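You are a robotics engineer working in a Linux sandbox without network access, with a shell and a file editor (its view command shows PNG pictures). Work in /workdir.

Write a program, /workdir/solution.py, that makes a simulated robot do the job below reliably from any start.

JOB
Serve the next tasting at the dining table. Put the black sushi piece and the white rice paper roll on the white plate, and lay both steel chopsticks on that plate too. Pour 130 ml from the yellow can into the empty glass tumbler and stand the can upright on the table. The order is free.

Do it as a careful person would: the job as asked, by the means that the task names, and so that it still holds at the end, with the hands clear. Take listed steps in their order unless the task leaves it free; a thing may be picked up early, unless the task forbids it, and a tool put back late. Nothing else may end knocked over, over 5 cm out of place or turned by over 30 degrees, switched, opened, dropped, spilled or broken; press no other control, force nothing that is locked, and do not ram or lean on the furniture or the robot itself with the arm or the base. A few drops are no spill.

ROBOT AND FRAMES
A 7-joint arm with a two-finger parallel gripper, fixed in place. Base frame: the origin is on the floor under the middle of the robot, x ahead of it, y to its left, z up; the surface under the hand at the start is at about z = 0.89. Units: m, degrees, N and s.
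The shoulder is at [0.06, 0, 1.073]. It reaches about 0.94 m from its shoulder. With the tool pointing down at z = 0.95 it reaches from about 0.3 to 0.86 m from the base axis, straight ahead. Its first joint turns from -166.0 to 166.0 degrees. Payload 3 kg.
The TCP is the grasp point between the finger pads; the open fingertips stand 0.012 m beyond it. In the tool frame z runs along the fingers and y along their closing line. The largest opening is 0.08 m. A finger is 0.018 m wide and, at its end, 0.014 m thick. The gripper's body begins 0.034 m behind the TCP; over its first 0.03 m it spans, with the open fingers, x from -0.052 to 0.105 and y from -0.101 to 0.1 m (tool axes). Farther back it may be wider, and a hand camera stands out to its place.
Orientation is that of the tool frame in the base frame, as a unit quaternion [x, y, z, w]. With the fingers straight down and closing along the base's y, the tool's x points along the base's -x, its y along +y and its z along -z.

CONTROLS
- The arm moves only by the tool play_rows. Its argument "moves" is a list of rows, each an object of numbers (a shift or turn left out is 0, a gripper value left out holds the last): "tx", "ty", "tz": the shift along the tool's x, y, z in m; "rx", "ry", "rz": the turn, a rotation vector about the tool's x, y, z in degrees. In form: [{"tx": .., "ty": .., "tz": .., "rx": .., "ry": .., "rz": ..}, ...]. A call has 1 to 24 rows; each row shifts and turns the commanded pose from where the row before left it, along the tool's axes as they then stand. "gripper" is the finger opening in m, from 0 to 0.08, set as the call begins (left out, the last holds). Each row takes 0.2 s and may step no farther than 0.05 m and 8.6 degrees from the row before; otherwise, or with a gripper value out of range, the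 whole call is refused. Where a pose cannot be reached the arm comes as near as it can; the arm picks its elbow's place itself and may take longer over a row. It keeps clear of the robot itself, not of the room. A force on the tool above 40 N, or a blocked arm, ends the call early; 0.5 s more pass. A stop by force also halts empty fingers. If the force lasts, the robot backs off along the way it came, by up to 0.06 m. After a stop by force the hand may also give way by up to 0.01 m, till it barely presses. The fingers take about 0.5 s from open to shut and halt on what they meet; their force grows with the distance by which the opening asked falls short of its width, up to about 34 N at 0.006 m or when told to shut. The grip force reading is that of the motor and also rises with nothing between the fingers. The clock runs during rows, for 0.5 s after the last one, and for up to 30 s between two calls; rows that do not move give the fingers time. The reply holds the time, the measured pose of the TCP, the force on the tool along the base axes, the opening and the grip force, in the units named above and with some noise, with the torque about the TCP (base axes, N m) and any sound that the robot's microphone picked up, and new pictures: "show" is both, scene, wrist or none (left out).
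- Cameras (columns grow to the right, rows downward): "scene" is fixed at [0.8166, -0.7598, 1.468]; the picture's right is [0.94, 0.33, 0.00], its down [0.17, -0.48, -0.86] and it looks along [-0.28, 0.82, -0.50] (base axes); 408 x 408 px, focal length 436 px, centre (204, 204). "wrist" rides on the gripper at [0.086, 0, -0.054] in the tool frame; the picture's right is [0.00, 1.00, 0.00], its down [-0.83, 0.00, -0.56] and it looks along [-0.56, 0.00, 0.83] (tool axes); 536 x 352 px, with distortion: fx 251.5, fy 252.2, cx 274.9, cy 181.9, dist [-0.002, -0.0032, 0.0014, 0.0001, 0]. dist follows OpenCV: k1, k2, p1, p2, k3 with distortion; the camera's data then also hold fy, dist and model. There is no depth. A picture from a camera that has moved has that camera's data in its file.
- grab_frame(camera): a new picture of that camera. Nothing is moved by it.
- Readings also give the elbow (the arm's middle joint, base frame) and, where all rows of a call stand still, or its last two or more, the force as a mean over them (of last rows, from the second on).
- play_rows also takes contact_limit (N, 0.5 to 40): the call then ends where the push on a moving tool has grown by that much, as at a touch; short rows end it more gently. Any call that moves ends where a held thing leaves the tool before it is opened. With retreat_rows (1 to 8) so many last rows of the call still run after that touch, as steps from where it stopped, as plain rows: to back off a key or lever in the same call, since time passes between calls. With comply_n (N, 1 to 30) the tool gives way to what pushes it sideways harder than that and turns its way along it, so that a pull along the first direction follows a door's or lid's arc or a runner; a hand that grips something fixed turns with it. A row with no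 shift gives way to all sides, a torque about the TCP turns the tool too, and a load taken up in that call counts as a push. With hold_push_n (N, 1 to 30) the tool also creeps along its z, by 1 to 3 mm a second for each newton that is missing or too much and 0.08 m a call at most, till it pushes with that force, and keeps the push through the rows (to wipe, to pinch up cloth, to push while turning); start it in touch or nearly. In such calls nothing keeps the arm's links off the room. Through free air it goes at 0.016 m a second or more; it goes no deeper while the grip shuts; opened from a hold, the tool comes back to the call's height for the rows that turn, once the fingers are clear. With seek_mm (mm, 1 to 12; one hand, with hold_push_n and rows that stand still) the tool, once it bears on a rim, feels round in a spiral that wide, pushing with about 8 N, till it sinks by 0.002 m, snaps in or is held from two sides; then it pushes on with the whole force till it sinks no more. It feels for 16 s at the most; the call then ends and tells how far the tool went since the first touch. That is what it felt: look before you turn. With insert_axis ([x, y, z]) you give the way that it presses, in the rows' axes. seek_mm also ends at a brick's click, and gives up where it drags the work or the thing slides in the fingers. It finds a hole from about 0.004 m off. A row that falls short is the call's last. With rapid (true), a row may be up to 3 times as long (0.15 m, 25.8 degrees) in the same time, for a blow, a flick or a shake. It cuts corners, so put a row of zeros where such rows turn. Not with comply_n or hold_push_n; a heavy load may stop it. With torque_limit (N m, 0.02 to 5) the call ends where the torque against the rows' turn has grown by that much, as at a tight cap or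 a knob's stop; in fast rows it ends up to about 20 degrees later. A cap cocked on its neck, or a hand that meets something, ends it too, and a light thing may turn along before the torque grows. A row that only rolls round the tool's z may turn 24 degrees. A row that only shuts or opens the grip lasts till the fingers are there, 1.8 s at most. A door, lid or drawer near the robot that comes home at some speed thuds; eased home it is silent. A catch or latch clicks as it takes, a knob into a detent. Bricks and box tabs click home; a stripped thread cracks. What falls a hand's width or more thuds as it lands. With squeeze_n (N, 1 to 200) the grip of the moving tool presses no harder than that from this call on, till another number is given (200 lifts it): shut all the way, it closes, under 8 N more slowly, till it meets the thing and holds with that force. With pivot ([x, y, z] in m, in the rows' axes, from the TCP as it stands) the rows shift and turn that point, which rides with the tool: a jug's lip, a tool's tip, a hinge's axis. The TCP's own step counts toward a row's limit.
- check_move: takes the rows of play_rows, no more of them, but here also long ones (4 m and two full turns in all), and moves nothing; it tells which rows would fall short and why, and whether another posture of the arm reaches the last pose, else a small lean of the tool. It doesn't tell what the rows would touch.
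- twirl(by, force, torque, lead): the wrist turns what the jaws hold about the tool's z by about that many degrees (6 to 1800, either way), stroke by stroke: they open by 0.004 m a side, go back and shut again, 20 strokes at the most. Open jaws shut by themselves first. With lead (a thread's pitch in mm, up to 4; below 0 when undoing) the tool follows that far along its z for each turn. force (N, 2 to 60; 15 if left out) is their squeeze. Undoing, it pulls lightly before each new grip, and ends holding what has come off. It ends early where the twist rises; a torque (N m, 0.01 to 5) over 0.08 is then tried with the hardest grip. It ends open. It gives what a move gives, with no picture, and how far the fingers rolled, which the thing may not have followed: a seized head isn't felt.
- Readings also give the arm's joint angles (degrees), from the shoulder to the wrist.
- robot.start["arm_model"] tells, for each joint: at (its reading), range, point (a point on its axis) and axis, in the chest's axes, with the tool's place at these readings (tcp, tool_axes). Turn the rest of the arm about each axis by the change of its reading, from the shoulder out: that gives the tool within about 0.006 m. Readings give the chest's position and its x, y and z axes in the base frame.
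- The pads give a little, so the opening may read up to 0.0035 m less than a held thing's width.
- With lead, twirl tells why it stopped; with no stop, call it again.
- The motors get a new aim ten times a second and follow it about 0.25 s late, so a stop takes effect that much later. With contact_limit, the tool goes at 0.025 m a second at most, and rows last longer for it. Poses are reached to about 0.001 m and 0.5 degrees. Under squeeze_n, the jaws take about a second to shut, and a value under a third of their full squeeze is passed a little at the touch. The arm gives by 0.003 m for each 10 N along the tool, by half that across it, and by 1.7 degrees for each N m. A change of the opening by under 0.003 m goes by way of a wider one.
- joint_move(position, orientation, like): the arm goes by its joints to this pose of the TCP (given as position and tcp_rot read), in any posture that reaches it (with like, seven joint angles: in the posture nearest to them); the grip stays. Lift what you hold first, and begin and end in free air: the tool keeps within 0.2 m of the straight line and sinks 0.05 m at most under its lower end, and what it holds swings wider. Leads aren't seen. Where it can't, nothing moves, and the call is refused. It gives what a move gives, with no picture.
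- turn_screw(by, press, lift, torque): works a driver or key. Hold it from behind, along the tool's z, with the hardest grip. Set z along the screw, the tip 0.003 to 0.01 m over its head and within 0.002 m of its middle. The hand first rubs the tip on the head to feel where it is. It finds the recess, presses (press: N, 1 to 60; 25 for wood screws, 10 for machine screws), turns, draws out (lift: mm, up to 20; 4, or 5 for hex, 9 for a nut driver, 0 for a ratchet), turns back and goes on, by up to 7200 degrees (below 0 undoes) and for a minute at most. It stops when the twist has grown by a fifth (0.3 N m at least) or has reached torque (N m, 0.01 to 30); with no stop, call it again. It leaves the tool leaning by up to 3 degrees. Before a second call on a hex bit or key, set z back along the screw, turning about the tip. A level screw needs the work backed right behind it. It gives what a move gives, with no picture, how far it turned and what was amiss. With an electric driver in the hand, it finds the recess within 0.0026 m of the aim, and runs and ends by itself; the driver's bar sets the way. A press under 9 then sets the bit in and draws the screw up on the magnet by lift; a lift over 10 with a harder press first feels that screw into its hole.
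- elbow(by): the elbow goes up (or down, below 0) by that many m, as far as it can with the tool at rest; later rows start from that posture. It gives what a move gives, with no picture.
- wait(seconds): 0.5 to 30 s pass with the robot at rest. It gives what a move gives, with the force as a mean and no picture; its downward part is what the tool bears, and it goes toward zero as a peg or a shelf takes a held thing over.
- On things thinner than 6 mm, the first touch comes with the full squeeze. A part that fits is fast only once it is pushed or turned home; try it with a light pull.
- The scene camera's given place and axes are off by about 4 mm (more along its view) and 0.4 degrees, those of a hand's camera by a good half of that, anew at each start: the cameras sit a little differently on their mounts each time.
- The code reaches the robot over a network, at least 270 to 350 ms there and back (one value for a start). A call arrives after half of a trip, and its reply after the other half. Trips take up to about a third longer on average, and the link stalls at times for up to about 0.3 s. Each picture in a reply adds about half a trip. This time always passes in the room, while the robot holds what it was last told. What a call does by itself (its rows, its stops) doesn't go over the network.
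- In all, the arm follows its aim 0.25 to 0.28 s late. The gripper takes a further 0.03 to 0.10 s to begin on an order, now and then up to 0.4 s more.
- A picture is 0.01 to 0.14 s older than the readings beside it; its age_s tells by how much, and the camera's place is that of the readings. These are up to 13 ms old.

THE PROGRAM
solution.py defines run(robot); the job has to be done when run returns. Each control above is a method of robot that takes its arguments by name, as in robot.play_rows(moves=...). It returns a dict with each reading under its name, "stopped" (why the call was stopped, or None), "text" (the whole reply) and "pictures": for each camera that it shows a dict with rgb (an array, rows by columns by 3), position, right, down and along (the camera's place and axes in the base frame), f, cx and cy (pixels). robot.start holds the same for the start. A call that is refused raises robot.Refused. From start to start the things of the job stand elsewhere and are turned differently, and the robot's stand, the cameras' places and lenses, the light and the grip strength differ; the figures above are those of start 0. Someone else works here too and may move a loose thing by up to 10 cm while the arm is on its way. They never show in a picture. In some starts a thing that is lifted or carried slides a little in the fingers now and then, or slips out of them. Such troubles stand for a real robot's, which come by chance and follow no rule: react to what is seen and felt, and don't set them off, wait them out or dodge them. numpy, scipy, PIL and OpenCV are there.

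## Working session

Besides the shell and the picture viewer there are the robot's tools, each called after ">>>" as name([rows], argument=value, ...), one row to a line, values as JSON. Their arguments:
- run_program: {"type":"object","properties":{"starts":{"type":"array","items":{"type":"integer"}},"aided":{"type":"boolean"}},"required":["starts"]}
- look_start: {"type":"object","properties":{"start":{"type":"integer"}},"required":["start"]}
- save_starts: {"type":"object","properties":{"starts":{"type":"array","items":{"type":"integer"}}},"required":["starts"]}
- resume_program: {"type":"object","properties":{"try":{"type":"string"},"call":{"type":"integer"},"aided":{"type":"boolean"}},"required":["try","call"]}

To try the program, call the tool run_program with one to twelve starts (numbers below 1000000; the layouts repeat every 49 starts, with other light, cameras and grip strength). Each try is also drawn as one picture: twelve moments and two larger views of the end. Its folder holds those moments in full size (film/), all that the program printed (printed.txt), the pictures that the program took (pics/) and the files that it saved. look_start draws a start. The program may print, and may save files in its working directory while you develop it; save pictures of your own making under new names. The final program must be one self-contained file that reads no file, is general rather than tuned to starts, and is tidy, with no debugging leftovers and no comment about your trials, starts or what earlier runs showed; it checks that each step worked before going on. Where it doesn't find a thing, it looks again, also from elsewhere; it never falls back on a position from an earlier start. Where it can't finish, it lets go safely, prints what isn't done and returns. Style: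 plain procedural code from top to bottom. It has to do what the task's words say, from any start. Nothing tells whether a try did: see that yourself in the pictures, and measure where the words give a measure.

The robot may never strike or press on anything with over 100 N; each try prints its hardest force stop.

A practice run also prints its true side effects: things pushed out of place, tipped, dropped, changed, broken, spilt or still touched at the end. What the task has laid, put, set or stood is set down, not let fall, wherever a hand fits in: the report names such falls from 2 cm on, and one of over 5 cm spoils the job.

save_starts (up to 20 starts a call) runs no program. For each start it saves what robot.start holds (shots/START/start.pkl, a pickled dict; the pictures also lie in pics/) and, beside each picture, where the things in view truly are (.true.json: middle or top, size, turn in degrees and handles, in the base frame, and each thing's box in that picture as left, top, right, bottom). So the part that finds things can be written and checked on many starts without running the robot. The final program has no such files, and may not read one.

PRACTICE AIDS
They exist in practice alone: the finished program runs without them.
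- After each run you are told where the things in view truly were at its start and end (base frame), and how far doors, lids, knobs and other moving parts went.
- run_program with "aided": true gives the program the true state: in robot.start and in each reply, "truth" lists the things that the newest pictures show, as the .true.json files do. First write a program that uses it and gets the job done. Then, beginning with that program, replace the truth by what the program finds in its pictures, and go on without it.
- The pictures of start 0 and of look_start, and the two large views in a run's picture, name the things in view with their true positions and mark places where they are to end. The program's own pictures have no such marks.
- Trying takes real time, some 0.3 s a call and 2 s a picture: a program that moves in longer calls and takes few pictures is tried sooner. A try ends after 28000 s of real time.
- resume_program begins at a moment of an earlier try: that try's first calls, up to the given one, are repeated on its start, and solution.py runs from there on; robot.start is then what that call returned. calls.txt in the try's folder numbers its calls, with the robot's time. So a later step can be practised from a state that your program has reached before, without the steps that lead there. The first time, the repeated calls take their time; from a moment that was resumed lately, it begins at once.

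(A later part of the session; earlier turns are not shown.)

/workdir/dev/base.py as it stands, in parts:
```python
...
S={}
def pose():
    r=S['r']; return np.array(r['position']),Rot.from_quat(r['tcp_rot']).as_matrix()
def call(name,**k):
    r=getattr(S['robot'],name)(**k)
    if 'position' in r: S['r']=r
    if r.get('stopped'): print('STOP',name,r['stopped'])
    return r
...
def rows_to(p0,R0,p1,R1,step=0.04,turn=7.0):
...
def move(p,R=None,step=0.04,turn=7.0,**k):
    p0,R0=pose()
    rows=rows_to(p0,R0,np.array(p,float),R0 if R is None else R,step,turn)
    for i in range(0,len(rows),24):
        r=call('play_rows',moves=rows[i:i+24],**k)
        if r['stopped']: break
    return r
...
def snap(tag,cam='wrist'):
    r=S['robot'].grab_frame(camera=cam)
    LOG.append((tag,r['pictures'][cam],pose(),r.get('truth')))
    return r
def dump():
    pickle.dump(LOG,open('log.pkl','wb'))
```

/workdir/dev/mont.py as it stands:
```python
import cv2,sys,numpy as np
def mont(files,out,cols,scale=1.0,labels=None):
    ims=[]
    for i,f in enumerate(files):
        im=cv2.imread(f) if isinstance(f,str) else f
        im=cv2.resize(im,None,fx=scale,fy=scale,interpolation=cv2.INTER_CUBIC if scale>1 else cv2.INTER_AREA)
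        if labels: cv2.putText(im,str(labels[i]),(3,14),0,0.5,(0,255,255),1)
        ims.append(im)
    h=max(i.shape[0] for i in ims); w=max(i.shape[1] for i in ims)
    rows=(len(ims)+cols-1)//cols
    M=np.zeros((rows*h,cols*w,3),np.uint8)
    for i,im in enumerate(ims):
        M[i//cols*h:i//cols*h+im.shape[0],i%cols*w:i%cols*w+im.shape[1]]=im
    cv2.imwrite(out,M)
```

View /workdir/dev/m1.png

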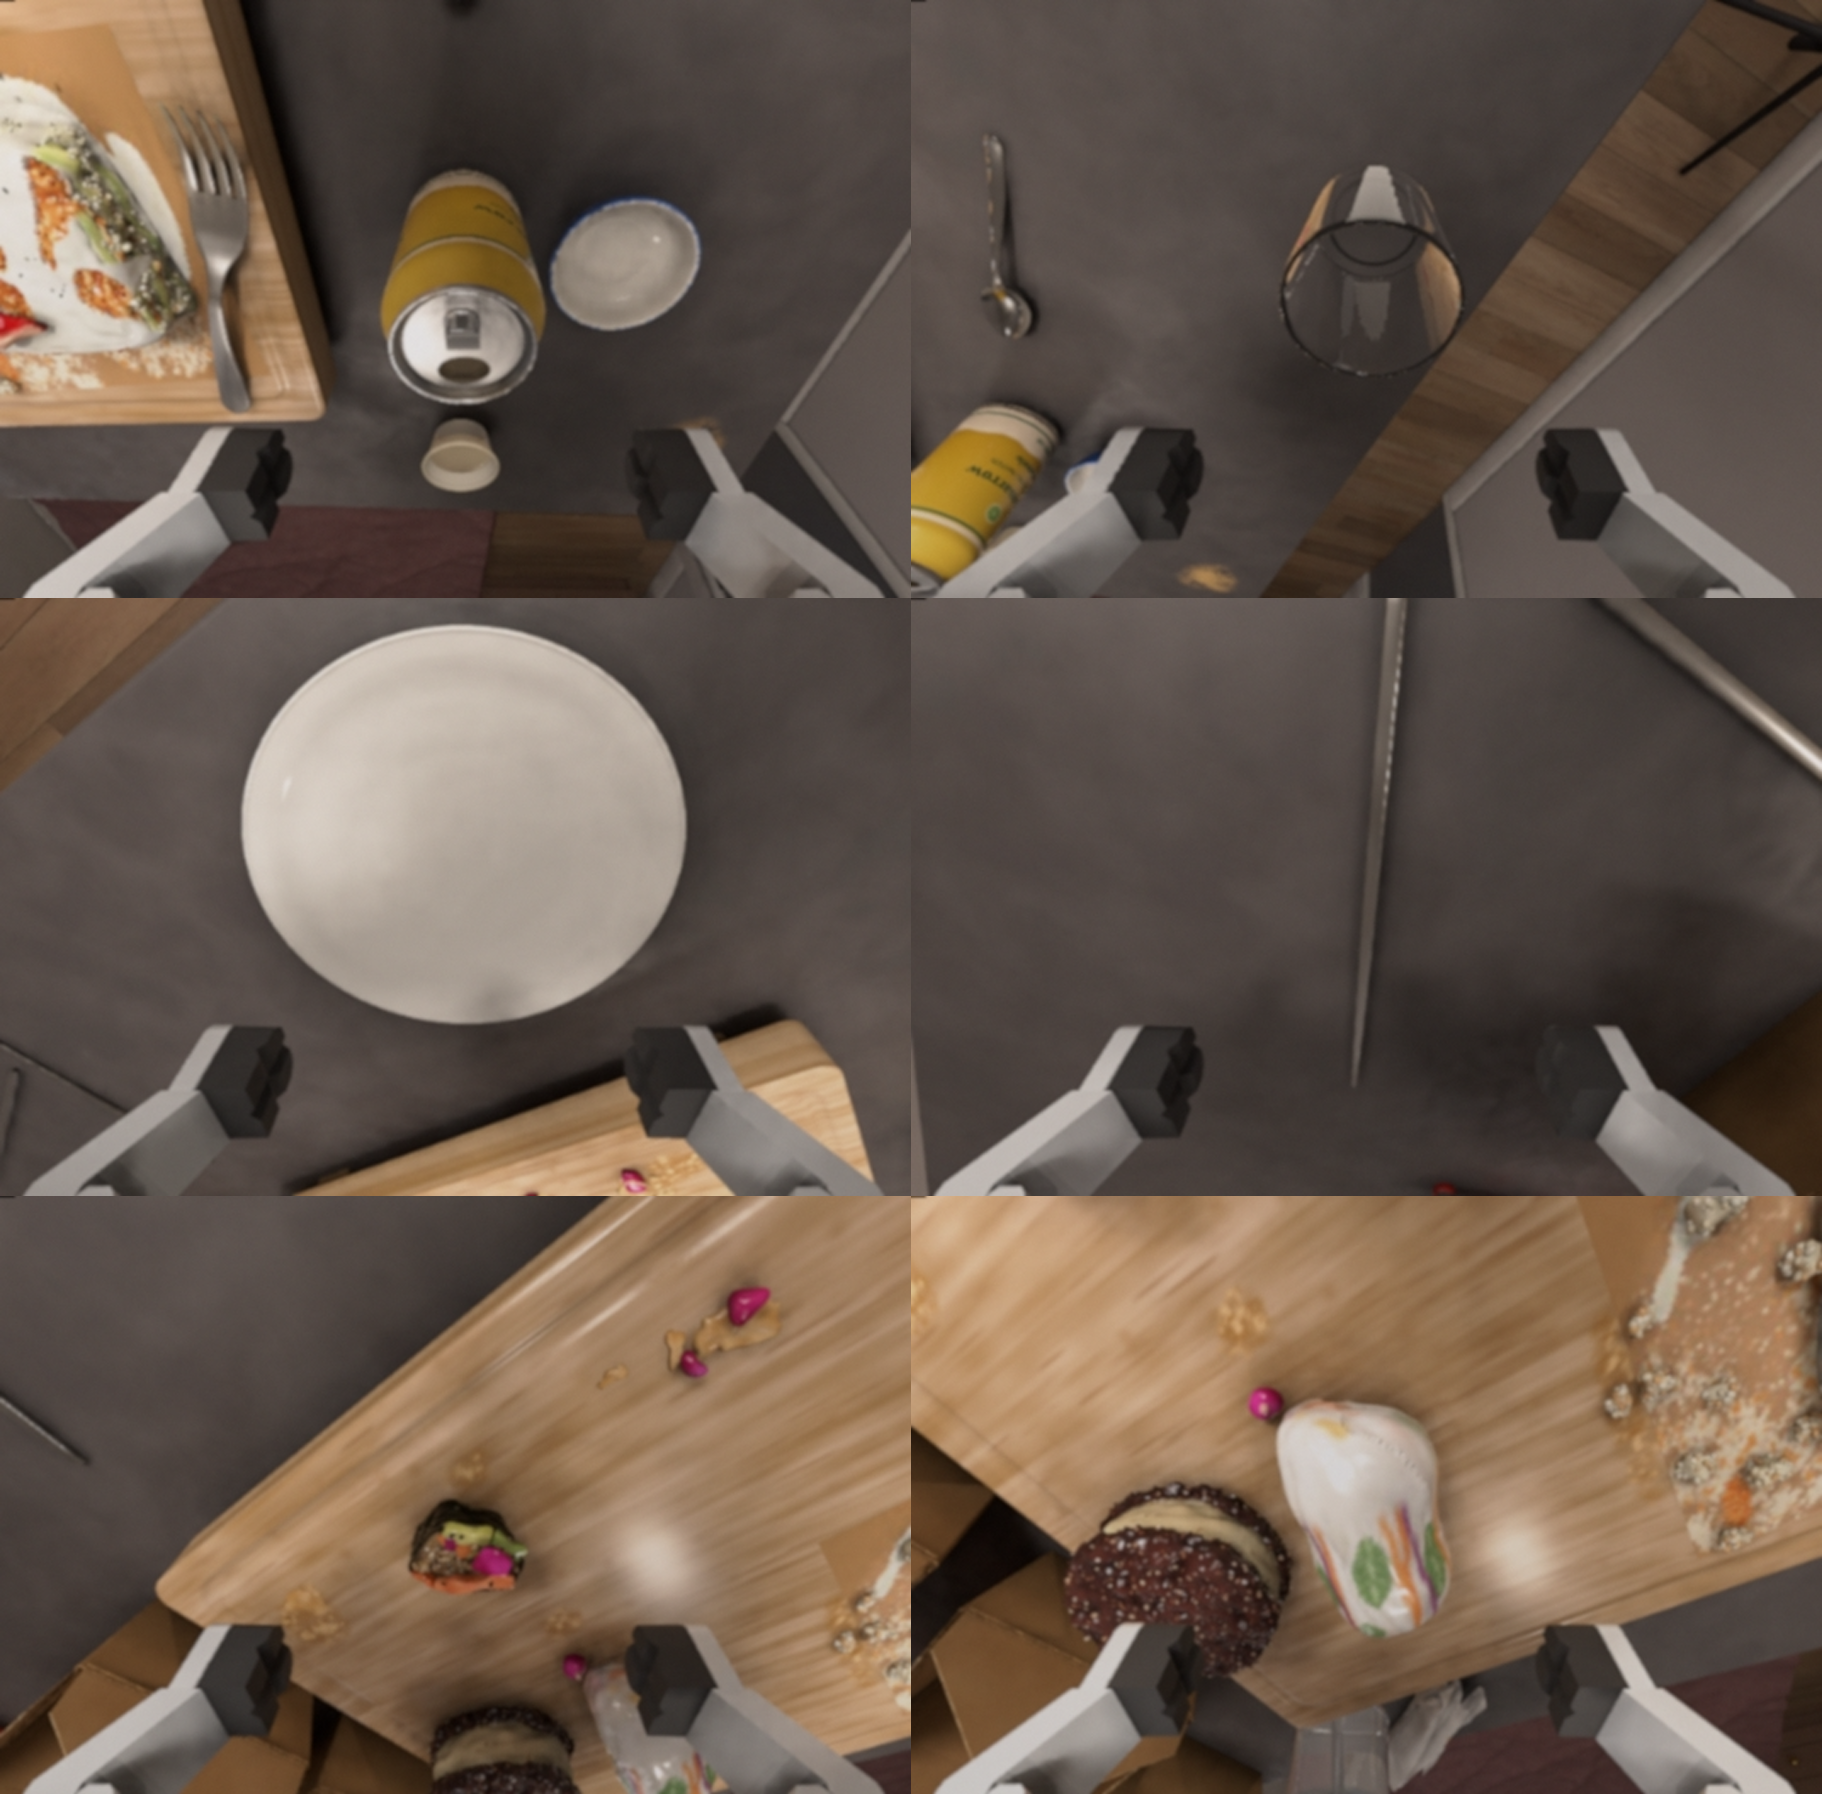

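View /workdir/runs/003_start0/film.png

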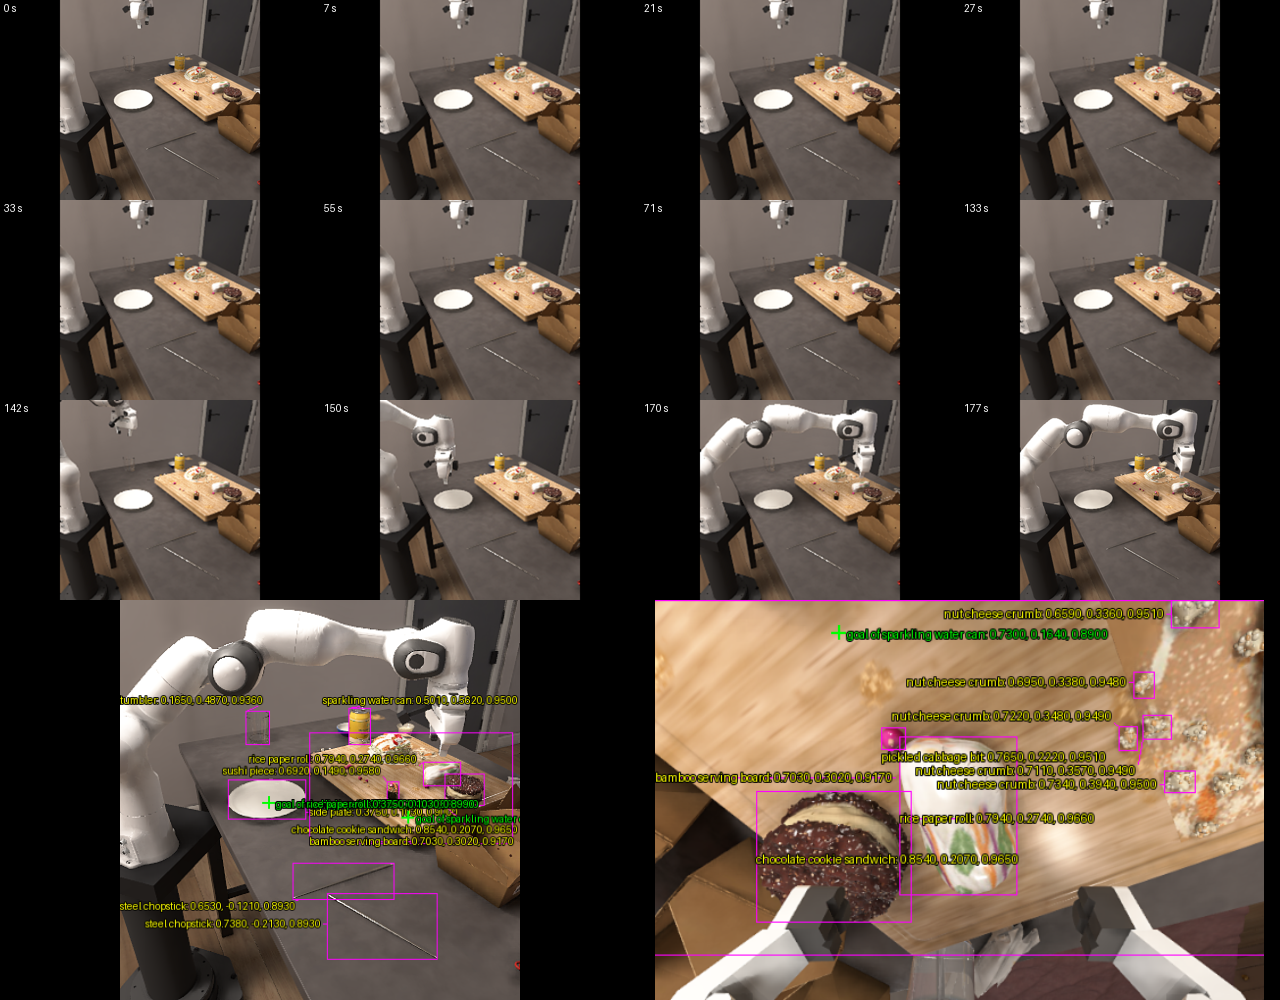

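```bash
cd /workdir; cat > dev/kin.py <<'E'
def skew(a): return np.array([[0,-a[2],a[1]],[a[2],0,-a[0]],[-a[1],a[0],0]])
def setup_arm(start):
    m=start['arm_model']; c=np.array(start['chest position']); A=np.array(start['chest axes']).T
    S['arm']=dict(at=np.radians(m['at']),lim=np.radians(m['range']),pt=np.array(m['point'])@A.T+c,
        ax=np.array([A@a/np.linalg.norm(a) for a in m['axis']]),tcp=A@m['tcp']+c,R=Rot.from_matrix(A@np.array(m['tool_axes']).T).as_matrix())
    S['arm']['K']=[skew(a) for a in S['arm']['ax']]
def fk(q):
    m=S['arm']; R=np.eye(3); t=np.zeros(3); ax=[];pt=[]
    for i in range(7):
        ax.append(R@m['ax'][i]); pt.append(R@m['pt'][i]+t)
        d=q[i]-m['at'][i]; K=m['K'][i]
        R=R@(np.eye(3)+np.sin(d)*K+(1-np.cos(d))*K@K); t=pt[-1]-R@m['pt'][i]
    p=R@m['tcp']+t; ax=np.array(ax); pt=np.array(pt)
    return p,R@m['R'],np.vstack([np.cross(ax,p-pt).T,ax.T]),pt
def ik(p,R,q,n=40):
    lim=S['arm']['lim']; mid=lim.mean(1); half=(lim[:,1]-lim[:,0])/2; q=q.copy()
    for it in range(n):
        p0,R0,J,_=fk(q)
        e=np.r_[p-p0,0.3*Rot.from_matrix(R@R0.T).as_rotvec()]; J[3:]*=0.3
        P=J.T@np.linalg.inv(J@J.T+1e-4*np.eye(6))
        g=-((q-mid)/half)**5*0.25; g[2]-=0.02*q[2]
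        if it>n-6: g*=0
        dq=P@e+g-P@(J@g); dq*=min(1,0.3/max(1e-9,abs(dq).max()))
        q=np.clip(q+dq,lim[:,0],lim[:,1])
    p0,R0,J,_=fk(q)
    err=np.linalg.norm(p-p0)+0.3*np.linalg.norm(Rot.from_matrix(R@R0.T).as_rotvec())
    return q,err,np.degrees(np.minimum(q-lim[:,0],lim[:,1]-q).min())
def oblique(az,pitch,top=True):
    a,b=np.radians([az,pitch]); u=np.array([np.cos(a),np.sin(a),0]); up=np.array([0,0,1.])
    z=np.cos(b)*u-np.sin(b)*up; x=(np.sin(b)*u+np.cos(b)*up)*(1 if top else -1)
    return np.c_[x,np.cross(z,x),z]
def seeds(p,R):
    a=np.arctan2(p[1],p[0]-0.06); yaw=np.arctan2(-R[1,0],-R[0,0]) if abs(R[2,0])<0.9 else np.arctan2(R[1,1],R[0,1])-np.pi/2
    yaw=np.arctan2(R[1,1],R[0,1])-np.pi/2
    q7=(a-yaw+np.radians(225))%(2*np.pi)-np.radians(225)
    return np.array([a,0.2,0,1.9,0,1.1,np.clip(q7,-3.5,2.0)])
E
cat > dev/t1.py <<'E'
exec(open('dev/base.py').read()); exec(open('dev/kin.py').read())
setup_arm(pickle.load(open('shots/0/start.pkl','rb')))
q=np.radians([25.6, 46.4, -9.4, 52.3, 6.7, 82.1, -0.8]); print(fk(q)[0])
for pitch in (35,45,55,90):
  print('pitch',pitch, list(range(-180,180,20)))
  for r in (0.4,0.5,0.6,0.7,0.75,0.8,0.85,0.9,0.93):
    out=[]
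    for az in range(-180,180,20):
        p=np.array([0.06+r,0,0.982]);R=oblique(az,pitch)
        q,e,m=ik(p,R,seeds(p,R))
        out.append('%4d'%m if e<0.002 else '   .')
    print('%.2f'%r,''.join(out))
print('pour')
for r in (0.18,0.2,0.25,0.3,0.4,0.5,0.6):
    out=[]
    for az in range(-180,180,20):
        u=np.array([np.cos(np.radians(az)),np.sin(np.radians(az)),0]); q=None; mm=999
        for t in (0,20,40,60,80,95):
            R=oblique(az,45+t); tr=np.radians(t)
            axis=np.cos(tr)*np.array([0,0,1])+np.sin(tr)*u; rad=np.cos(tr)*u-np.sin(tr)*np.array([0,0,1])
            lip=np.array([0.06+r,0,max(1.01,1.01+(40-t)*0.001)])-0.015*u-u*max(0,40-t)*0.001
            p=lip-0.028*axis-0.027*rad
            q,e,m=ik(p,R,seeds(p,R) if q is None else q)
            mm=min(mm,m if e<0.002 else -1)
        out.append('%4d'%mm if mm>=0 else '   .')
    print('%.2f'%r,''.join(out))
E
time python3 dev/t1.py
```

```text
[0.7746 0.2684 1.0504]
pitch 35 [-180, -160, -140, -120, -100, -80, -60, -40, -20, 0, 20, 40, 60, 80, 100, 120, 140, 160]
0.40   61  59  53  45  35  24  15   9   .   .   .   .  15  24  35  45  53  59
0.50   63  66  71  65  53  41  32  26  28   .   .   .  32  41  53  65  71  66
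0.60    .  34  51  61  70  61  50  44  40   .   .   .  50  61  70  61  51  34
0.70    .   .   .   .  52  63  71  62  40   7  13  13  55  58  52   .   .   .
0.75    .   .   .   .  30  53  63  60  23  12  24   9  50  53  30   .   .   .
0.80    .   .   .   .   .  39  53  58  31  19  35   3  43  40   .   .   .   .
0.85    .   .   .   .   .   .  40  49  38  27  31   .  35   .   .   .   .   .
0.90    .   .   .   .   .   .   .  34  39  38  20   .   .   .   .   .   .   .
0.93    .   .   .   .   .   .   .   .  26  27   5   .   .   .   .   .   .   .
pitch 45 [-180, -160, -140, -120, -100, -80, -60, -40, -20, 0, 20, 40, 60, 80, 100, 120, 140, 160]
0.40   54  52  47  40  32  23  15   9   2   .   4   9  15  23  32  40  47  52
0.50   72  74  69  60  50  40  32  27  29   9   .   .  32  40  50  60  69  74
0.60   50  52  59  66  72  60  50  45  42  15   .   .  50  60  69  66  59  52
0.70    .   .   .  37  56  65  71  59  37  24  37  16  45  53  56  37   .   .
0.75    .   .   .   .  40  55  64  60  39  30  43  12  41  48  39   .   .   .
0.80    .   .   .   .   .  41  54  59  44  37  37   6  35  41   .   .   .   .
0.85    .   .   .   .   .   .  39  49  50  44  29   0  27   .   .   .   .   .
0.90    .   .   .   .   .   .   .  27  39  38  17   .   .   .   .   .   .   .
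0.93    .   .   .   .   .   .   .   .   .   .   .   .   .   .   .   .   .   .
pitch 55 [-180, -160, -140, -120, -100, -80, -60, -40, -20, 0, 20, 40, 60, 80, 100, 120, 140, 160]
0.40   47  45  42  36  29  22  15   9   7   4   8  11  15  22  29  36  42  45
0.50   69  67  62  55  47  39  32  27  25  19  22   .  32  39  47  55  62  67
0.60   60  62  66  72  69  59  51  45  42  33  40   0  42  53  65  72  66  62
0.70    .   .   .  49  59  67  72  61  47  41  39  17  36  48  59  49   .   .
0.75    .   .   .   .  45  57  64  64  51  46  35  13  33  44  45   .   .   .
0.80    .   .   .   .   .  42  53  58  56  48  30   7  28  37   .   .   .   .
0.85    .   .   .   .   .   .  33  47  50  44  24   0  18   .   .   .   .   .
0.90    .   .   .   .   .   .   .   .  31  34  11   .   .   .   .   .   .   .
0.93    .   .   .   .   .   .   .   .   .   .   .   .   .   .   .   .   .   .
pitch 90 [-180, -160, -140, -120, -100, -80, -60, -40, -20, 0, 20, 40, 60, 80, 100, 120, 140, 160]
0.40   21  21  21  21  21  21  21  21  21  21  22  20  20  21  21  21  21  21
0.50   39  39  39  39  39  39  39  39  39  29   9   .   .  19  39  39  39  39
0.60   60  60  60  60  60  60  60  60  50  32  16  11  10  23  41  59  60  60
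0.70   67  67  67  67  67  67  67  67  52  36  23  12  17  29  44  61  67  67
0.75   56  56  56  56  56  56  56  56  52  36  21   8  14  28  44  56  56  56
0.80    .   .   .   .   .   .   .   .   .   .   .   .   .   .   .   .   .   .
0.85    .   .   .   .   .   .   .   .   .   .   .   .   .   .   .   .   .   .
0.90    .   .   .   .   .   .   .   .   .   .   .   .   .   .   .   .   .   .
0.93    .   .   .   .   .   .   .   .   .   .   .   .   .   .   .   .   .   .
pour
0.18    .   .   .   .   .   .   .   .   .   .   .   .   .   .   .   .   .   .
0.20    .   .   .   .   .   .   .   .   .   .   .   .   .   .   .   .   .   .
0.25    .   .   .   .   .   1   .   .   .   .   .   .   .   2   .   .   .   .
0.30    .   .   .   0   5   7   3   .   .   .   .   .   3   9   4   .   .   .
0.40    2   9  14  17  23  22  15   2   .   .   .   3  15  22  20  12   7   5
0.50   13  31  32  35  41  39  30  18  12   3  11  17  16   .   .   4   9   8
0.60    .   .   .  54  61  60  47  35  30  17   .   .  10  18  18  10   .   .
real	0m54.140s
user	0m50.429s
sys	0m0.336s
```

```bash
cd /workdir; cat dev/base.py dev/kin.py > solution.py; cat >> solution.py <<'E'
UP=np.array([0,0,1.])
def weigh(s=10):
    r=call('wait',seconds=s); return np.array(r['mean force'])
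def path(poses,**k):
    p0,R0=pose(); rows=[]
    for p,R in poses:
        rows+=rows_to(p0,R0,p,R,k.pop('step',0.045),8.0); p0,R0=p,R
    for i in range(0,len(rows),24):
        r=call('play_rows',moves=rows[i:i+24],**k)
        if r['stopped']: break
    return r
def run(robot):
    S['robot']=robot; S['r']=robot.start; setup_arm(robot.start)
    T=robot.start['truth']
    P={t['name']:t for t in T}
    for s in (1,1,1,1,3,3,3,3,10,10,10): print(s,weigh(s))
    can=P['sparkling water can']; c=np.array(can['centre']); az=can['yaw']+180
    R=oblique(az,45); g=np.array([c[0],c[1],1.01-0.028])-0.004*R[:,2]
    pre=g-0.07*R[:,2]+0.06*UP
    q,e,m=ik(pre,R,seeds(pre,R)); print(np.degrees(q),e,m)
    r=call('joint_move',position=list(pre+0.05*UP),orientation=list(Rot.from_matrix(R).as_quat()),like=list(np.degrees(q))); print(r['text'])
    move(g-0.06*R[:,2],R); snap('pre'); print('tare',weigh(),weigh())
    r=move(g,R,contact_limit=4); print(g,r['text']); snap('at'); snap('at','scene')
    r=call('play_rows',moves=[{}],gripper=0.0); print(r['text']); snap('shut')
    r=move(pose()[0]+0.03*UP,R,step=0.01); print(r['text'],[t for t in r['truth'] if 'can' in t['name']]); snap('lift')
    print('full',weigh(),weigh())
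    gl=np.array(P['tumbler']['centre']); psi=-2
    u=np.array([np.cos(np.radians(psi)),np.sin(np.radians(psi)),0])
    lip_t=R.T@(np.array([c[0],c[1],1.01])+0.027*np.array([np.cos(np.radians(az)),np.sin(np.radians(az)),0])-g)
    def at(t):
        R=oblique(psi,45+t)
        lip=np.array([gl[0],gl[1],0.982+0.025+max(0,40-t)*0.0005])-u*(0.018+max(0,40-t)*0.001)
        return lip-R@lip_t,R
    p,R2=at(0)
    move(pose()[0]+0.05*UP,R,step=0.02); move(p+0.06*UP,R2,step=0.02,turn=4); r=move(p,R2,step=0.01); print(r['text']); snap('t0'); snap('t0','scene')
    print('t0',weigh())
    t=0
    for t1 in (20,35,45,50,55,60,65,70,73,76,79):
        r=path([at(x) for x in np.linspace(t,t1,int((t1-t)/1.5)+1)[1:]]); t=t1
        snap('t%d'%t)
        w=weigh(3),weigh(10)
        print(t,w,S['r']['wrist_torque'],S['r']['gripper_width'],[(x['centre'],x['tilt']) for x in r['truth'] if 'can' in x['name']],r.get('sound'))
        if t==70: print(r['text']); snap('s','scene')
    r=path([at(x) for x in np.linspace(t,0,16)[1:]]); print('back',weigh(),weigh()); snap('end'); snap('end','scene')
    move(p+0.06*UP,R2,step=0.02); move(g+0.08*UP,R,step=0.02,turn=4); move(g+0.01*UP,R); r=move(g-0.005*UP,R,contact_limit=3); print(r['text'])
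    call('play_rows',moves=[{}],gripper=0.08); move(g-0.08*R[:,2],R); print('tare',weigh())
    dump()
E
```

```text
(no output)
```

>>> run_program(starts=[0], aided=true)

```text
start 0: the program ran to its end; ended at 376 s after 88 calls; force stops 0; side effects: spilled 90 ml or g; glass was pushed out of place; something was spilt; picture: runs/004_start0/film.png
truly, at the start (base frame, m): steel chopstick middle [0.653, -0.121, 0.893], turned -135.0 degrees; side plate middle [0.375, 0.103, 0.9], turned -51.0 degrees; steel chopstick middle [0.738, -0.213, 0.893], turned -21.0 degrees; sushi piece middle [0.692, 0.149, 0.958]; rice paper roll middle [0.794, 0.274, 0.966]; sparkling water can middle [0.501, 0.562, 0.95], turned -130.0 degrees; tumbler middle [0.165, 0.487, 0.936], turned 109.0 degrees; pickled cabbage bit middle [0.547, 0.267, 0.95], turned -45.0 degrees; ring pull middle [0.495, 0.555, 1.012], turned to 16.0 degrees (shut 0.0, open 80.0); pickled cabbage bit middle [0.595, 0.212, 0.949], turned -45.0 degrees; teaspoon middle [0.385, 0.428, 0.897], turned 51.0 degrees; courgette lasagne middle [0.632, 0.422, 0.963]; nut cheese crumb middle [0.659, 0.336, 0.951], turned -45.0 degrees; steel fork middle [0.602, 0.492, 0.955], turned 34.0 degrees; brown paper liner middle [0.653, 0.418, 0.945]
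truly, at the end (base frame, m): steel chopstick middle [0.653, -0.121, 0.893], turned -135.0 degrees; side plate middle [0.375, 0.103, 0.9], turned -51.0 degrees; steel chopstick middle [0.738, -0.213, 0.893], turned -21.0 degrees; sushi piece middle [0.692, 0.149, 0.958]; rice paper roll middle [0.794, 0.274, 0.966]; sparkling water can middle [0.502, 0.563, 0.95], turned -130.0 degrees; tumbler middle [0.038, 0.422, 0.936], turned 177.0 degrees; ring pull middle [0.496, 0.556, 1.012], turned to 15.9 degrees (shut 0.0, open 80.0); steel fork middle [0.602, 0.492, 0.955], turned 34.0 degrees; teaspoon middle [0.385, 0.428, 0.897], turned 51.0 degrees; dip dish middle [0.445, 0.636, 0.905], turned -45.0 degrees; courgette lasagne middle [0.632, 0.422, 0.963]; brown paper liner middle [0.653, 0.418, 0.945]; pickled cabbage bit middle [0.547, 0.267, 0.95], turned -45.0 degrees; clear sauce cup middle [0.636, 0.707, 0.906], turned -45.0 degrees; bamboo serving board middle [0.703, 0.302, 0.917], turned -40.0 degrees
truly, parts that move: ring pull turns from 0 (shut) to 80 (open) degrees: 16 at the start, 15.9 to 16 on the way, 15.9 at the end
-2.27]), array([ 0.06,  0.04, -2.41])) [-0.01, -0.03, -0.01] 0.0597 [([0.086, 0.489, 0.976], 35)] None
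45 (array([-0.09,  0.31, -2.55]), array([-0.04,  0.21, -2.43])) [0.05, -0.11, -0.01] 0.0597 [([0.085, 0.49, 0.982], 45)] None
50 (array([ 0.06, -0.01, -2.54]), array([-0.03,  0.02, -2.37])) [0.01, -0.1, -0.02] 0.0597 [([0.084, 0.49, 0.988], 50)] None
55 (array([ 0.  ,  0.08, -2.29]), array([ 0.05, -0.03, -2.4 ])) [0.01, -0.11, -0.03] 0.0597 [([0.082, 0.49, 0.995], 55)] None
60 (array([ 0.09, -0.13, -2.42]), array([-0.1 ,  0.08, -2.45])) [0.03, -0.09, -0.01] 0.0596 [([0.081, 0.49, 0.999], 60)] None
65 (array([-0.08,  0.04, -2.49]), array([ 0.02,  0.08, -2.38])) [0.01, -0.13, -0.01] 0.0596 [([0.08, 0.49, 1.006], 65)] None
70 (array([ 0.04,  0.06, -2.16]), array([-0.04, -0.05, -2.16])) [0.02, -0.08, 0.02] 0.0596 [([0.081, 0.49, 1.011], 70)] None
t: 260.6
position: [0.1135, 0.4883, 1.0267]
tcp_rot: [0.977, -0.02, -0.214, -0.004]
ft_force: [-0.1, -0.7, -2.5]
wrist_torque: [0.01, -0.1, 0.0]
gripper_width: 0.0596
finger_force: 30.3
joint angles: [75.2, -3.6, 0.9, 130.1, 27.7, 61.9, -116.6]
elbow: [0.0726, 0.0636, 1.3941]
joints allow a turn about the tool's z of: [230.0, -90.0]
chest position: [-0.0001, -0.0, 1.0731]
chest axes: [[1.0, 0.0, 0.0], [0.0, 1.0, -0.0001], [0.0, 0.0001, 1.0]]
73 (array([ 0.07, -0.16, -1.99]), array([ 0.02,  0.  , -2.  ])) [0.01, -0.09, -0.01] 0.0596 [([0.081, 0.49, 1.015], 73)] None
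76 (array([ 0.17,  0.08, -1.74]), array([ 0.  ,  0.02, -1.75])) [0.01, -0.07, 0.0] 0.0596 [([0.082, 0.49, 1.018], 76)] None
79 (array([ 0.1 ,  0.01, -1.46]), array([ 0.13, -0.02, -1.51])) [0.01, -0.05, -0.03] 0.0596 [([0.082, 0.491, 1.022], 79)] None
back [ 0.04  0.08 -1.52] [ 0.01 -0.07 -1.54]
STOP play_rows stopped in row 1: the force on the tool changed by as much as was asked; the commanded pose now lies on the row's line, as far along as the tool got
t: 362.5
position: [0.4996, 0.5602, 0.9857]
tcp_rot: [0.836, 0.392, 0.348, -0.163]
ft_force: [0.9, 0.2, 1.3]
wrist_torque: [0.03, -0.04, 0.0]
gripper_width: 0.0596
finger_force: 30.2
joint angles: [52.2, 25.0, -6.1, 115.6, -37.2, -7.1, -143.7]
elbow: [0.1951, 0.1577, 1.3249]
joints allow a turn about the tool's z of: [360.0, -90.0]
chest position: [-0.0001, -0.0001, 1.0731]
chest axes: [[1.0, 0.0, 0.0], [0.0, 1.0, 0.0], [0.0, 0.0, 1.0]]
stopped in row 1: the force on the tool changed by as much as was asked; the commanded pose now lies on the row's line, as far along as the tool got
tare [0.03 0.01 0.11]
```

```bash
cd /workdir; d=$(ls -d runs/* | tail -1); echo $d; grep -v '^chest\|^elbow' $d/printed.txt | cut -c1-300
```

```text
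runs/004_start0
1 [-0.06  0.05 -0.11]
1 [ 0.23 -0.1  -0.22]
1 [-0.08  0.01  0.16]
1 [-0.21  0.29  0.11]
3 [ 0.03 -0.17 -0.06]
3 [-0.09 -0.1   0.04]
3 [-0.09  0.05  0.17]
3 [-0.02 -0.19 -0.13]
10 [ 0.03 -0.01  0.09]
10 [-0.02 -0.03  0.03]
10 [-0.09  0.01  0.  ]
[  36.0611    6.41     13.8793  125.9626  -19.3225    2.9794 -161.8883] 7.40496644396985e-10 35.97943086041351
t: 61.5
position: [0.4677, 0.5214, 1.1441]
tcp_rot: [0.838, 0.39, 0.346, -0.163]
ft_force: [0.3, -0.4, -0.1]
wrist_torque: [0.0, -0.03, -0.02]
gripper_width: 0.08
finger_force: 0.0
joint angles: [38.4, 2.1, 13.1, 123.6, -7.6, 9.5, -171.7]
tare [ 0.07 -0.01 -0.03] [-0.04  0.08 -0.01]
STOP play_rows stopped in row 2: the force on the tool changed by as much as was asked; the commanded pose now lies on the row's line, as far along as the tool got
[0.4992 0.5598 0.9848] t: 89.0
position: [0.4993, 0.5599, 0.9855]
tcp_rot: [0.838, 0.389, 0.347, -0.162]
ft_force: [-0.5, -1.0, 2.0]
wrist_torque: [-0.04, 0.04, -0.03]
gripper_width: 0.08
finger_force: 0.0
joint angles: [53.1, 24.9, -6.4, 116.3, -32.3, -7.2, -147.8]
joints allow a turn about the tool's z of: [360.0, -90.0]
stopped in row 2: the force on the tool changed by as much as was asked; the commanded pose now lies on the row's line, as far along as the tool got
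t: 91.9
position: [0.4994, 0.56, 0.9857]
tcp_rot: [0.836, 0.39, 0.35, -0.162]
ft_force: [0.0, -0.6, 3.5]
mean force: [0.12, -0.43, 3.16]
wrist_torque: [0.0, 0.0, -0.01]
gripper_width: 0.0597
finger_force: 30.6
joint angles: [54.7, 25.0, -8.2, 116.4, -32.4, -7.9, -147.3]
joints allow a turn about the tool's z of: [360.0, -90.0]
t: 94.2
position: [0.4996, 0.5597, 1.0127]
tcp_rot: [0.837, 0.393, 0.344, -0.163]
ft_force: [0.1, -0.8, -2.4]
wrist_torque: [0.0, 0.02, 0.0]
gripper_width: 0.0597
finger_force: 30.8
joint angles: [46.4, 21.7, 1.3, 116.2, -32.2, -3.2, -150.1]
joints allow a turn about the tool's z of: [350.0, -90.0]
full [ 0.04  0.05 -2.32] [-0.02  0.02 -2.42]
t: 125.6
position: [0.0777, 0.4903, 1.0023]
tcp_rot: [0.924, -0.017, 0.381, 0.007]
ft_force: [0.1, 0.1, -1.3]
wrist_torque: [-0.03, -0.01, -0.01]
gripper_width: 0.0597
finger_force: 31.3
joint angles: [84.9, 2.6, 17.3, 129.6, -47.4, 70.1, -49.7]
joints allow a turn about the tool's z of: [160.0, -150.0]
t0 [ 0.1  -0.01 -2.39]
20 (array([ 0.15, -0.19, -2.26]), array([ 0.01, -0.06, -2.4 ])) [-0.01, -0.03, 0.02] 0.0597 [([0.081, 0.491, 0.969], 20)] None
35 (array([ 0.  ,  0.04, -2.27]), array([ 0.06,  0.04, -2.41])) [-0.01, -0.03, -0.01] 0.0597 [([0.086, 0.489, 0.976], 35)] None
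45 (array([-0.09,  0.31, -2.55]), array([-0.04,  0.21, -2.43])) [0.05, -0.11, -0.01] 0.0597 [([0.085, 0.49, 0.982], 45)] None
50 (array([ 0.06, -0.01, -2.54]), array([-0.03,  0.02, -2.37])) [0.01, -0.1, -0.02] 0.0597 [([0.084, 0.49, 0.988], 50)] None
55 (array([ 0.  ,  0.08, -2.29]), array([ 0.05, -0.03, -2.4 ])) [0.01, -0.11, -0.03] 0.0597 [([0.082, 0.49, 0.995], 55)] None
60 (array([ 0.09, -0.13, -2.42]), array([-0.1 ,  0.08, -2.45])) [0.03, -0.09, -0.01] 0.0596 [([0.081, 0.49, 0.999], 60)] None
65 (array([-0.08,  0.04, -2.49]), array([ 0.02,  0.08, -2.38])) [0.01, -0.13, -0.01] 0.0596 [([0.08, 0.49, 1.006], 65)] None
70 (array([ 0.04,  0.06, -2.16]), array([-0.04, -0.05, -2.16])) [0.02, -0.08, 0.02] 0.0596 [([0.081, 0.49, 1.011], 70)] None
t: 260.6
position: [0.1135, 0.4883, 1.0267]
tcp_rot: [0.977, -0.02, -0.214, -0.004]
ft_force: [-0.1, -0.7, -2.5]
wrist_torque: [0.01, -0.1, 0.0]
gripper_width: 0.0596
finger_force: 30.3
joint angles: [75.2, -3.6, 0.9, 130.1, 27.7, 61.9, -116.6]
joints allow a turn about the tool's z of: [230.0, -90.0]
73 (array([ 0.07, -0.16, -1.99]), array([ 0.02,  0.  , -2.  ])) [0.01, -0.09, -0.01] 0.0596 [([0.081, 0.49, 1.015], 73)] None
76 (array([ 0.17,  0.08, -1.74]), array([ 0.  ,  0.02, -1.75])) [0.01, -0.07, 0.0] 0.0596 [([0.082, 0.49, 1.018], 76)] None
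79 (array([ 0.1 ,  0.01, -1.46]), array([ 0.13, -0.02, -1.51])) [0.01, -0.05, -0.03] 0.0596 [([0.082, 0.491, 1.022], 79)] None
back [ 0.04  0.08 -1.52] [ 0.01 -0.07 -1.54]
STOP play_rows stopped in row 1: the force on the tool changed by as much as was asked; the commanded pose now lies on the row's line, as far along as the tool got
t: 362.5
position: [0.4996, 0.5602, 0.9857]
tcp_rot: [0.836, 0.392, 0.348, -0.163]
ft_force: [0.9, 0.2, 1.3]
wrist_torque: [0.03, -0.04, 0.0]
gripper_width: 0.0596
finger_force: 30.2
joint angles: [52.2, 25.0, -6.1, 115.6, -37.2, -7.1, -143.7]
joints allow a turn about the tool's z of: [360.0, -90.0]
stopped in row 1: the force on the tool changed by as much as was asked; the commanded pose now lies on the row's line, as far along as the tool got
tare [0.03 0.01 0.11]
```

```bash
cd /workdir; cat > dev/showlog.py <<'E'
import sys,pickle,cv2; sys.path.insert(0,'dev')
from mont import mont
L=pickle.load(open(sys.argv[1]+'/log.pkl','rb'))
sel=eval(sys.argv[2]) if len(sys.argv)>2 else range(len(L))
sel=[i for i in sel if i<len(L)]
print([(i,l[0]) for i,l in enumerate(L)])
mont([L[i][1]['rgb'][:,:,::-1].copy() for i in sel],'dev/m1.png',int(sys.argv[3]) if len(sys.argv)>3 else 3,float(sys.argv[4]) if len(sys.argv)>4 else 1,[f'{i} {L[i][0]}' for i in sel])
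E
python3 dev/showlog.py runs/004_start0 "[0,1,2,3,4,5,6,7,9,12,14,15,16,18,19]"
```

```text
[(0, 'pre'), (1, 'at'), (2, 'at'), (3, 'shut'), (4, 'lift'), (5, 't0'), (6, 't0'), (7, 't20'), (8, 't35'), (9, 't45'), (10, 't50'), (11, 't55'), (12, 't60'), (13, 't65'), (14, 't70'), (15, 's'), (16, 't73'), (17, 't76'), (18, 't79'), (19, 'end'), (20, 'end')]
```

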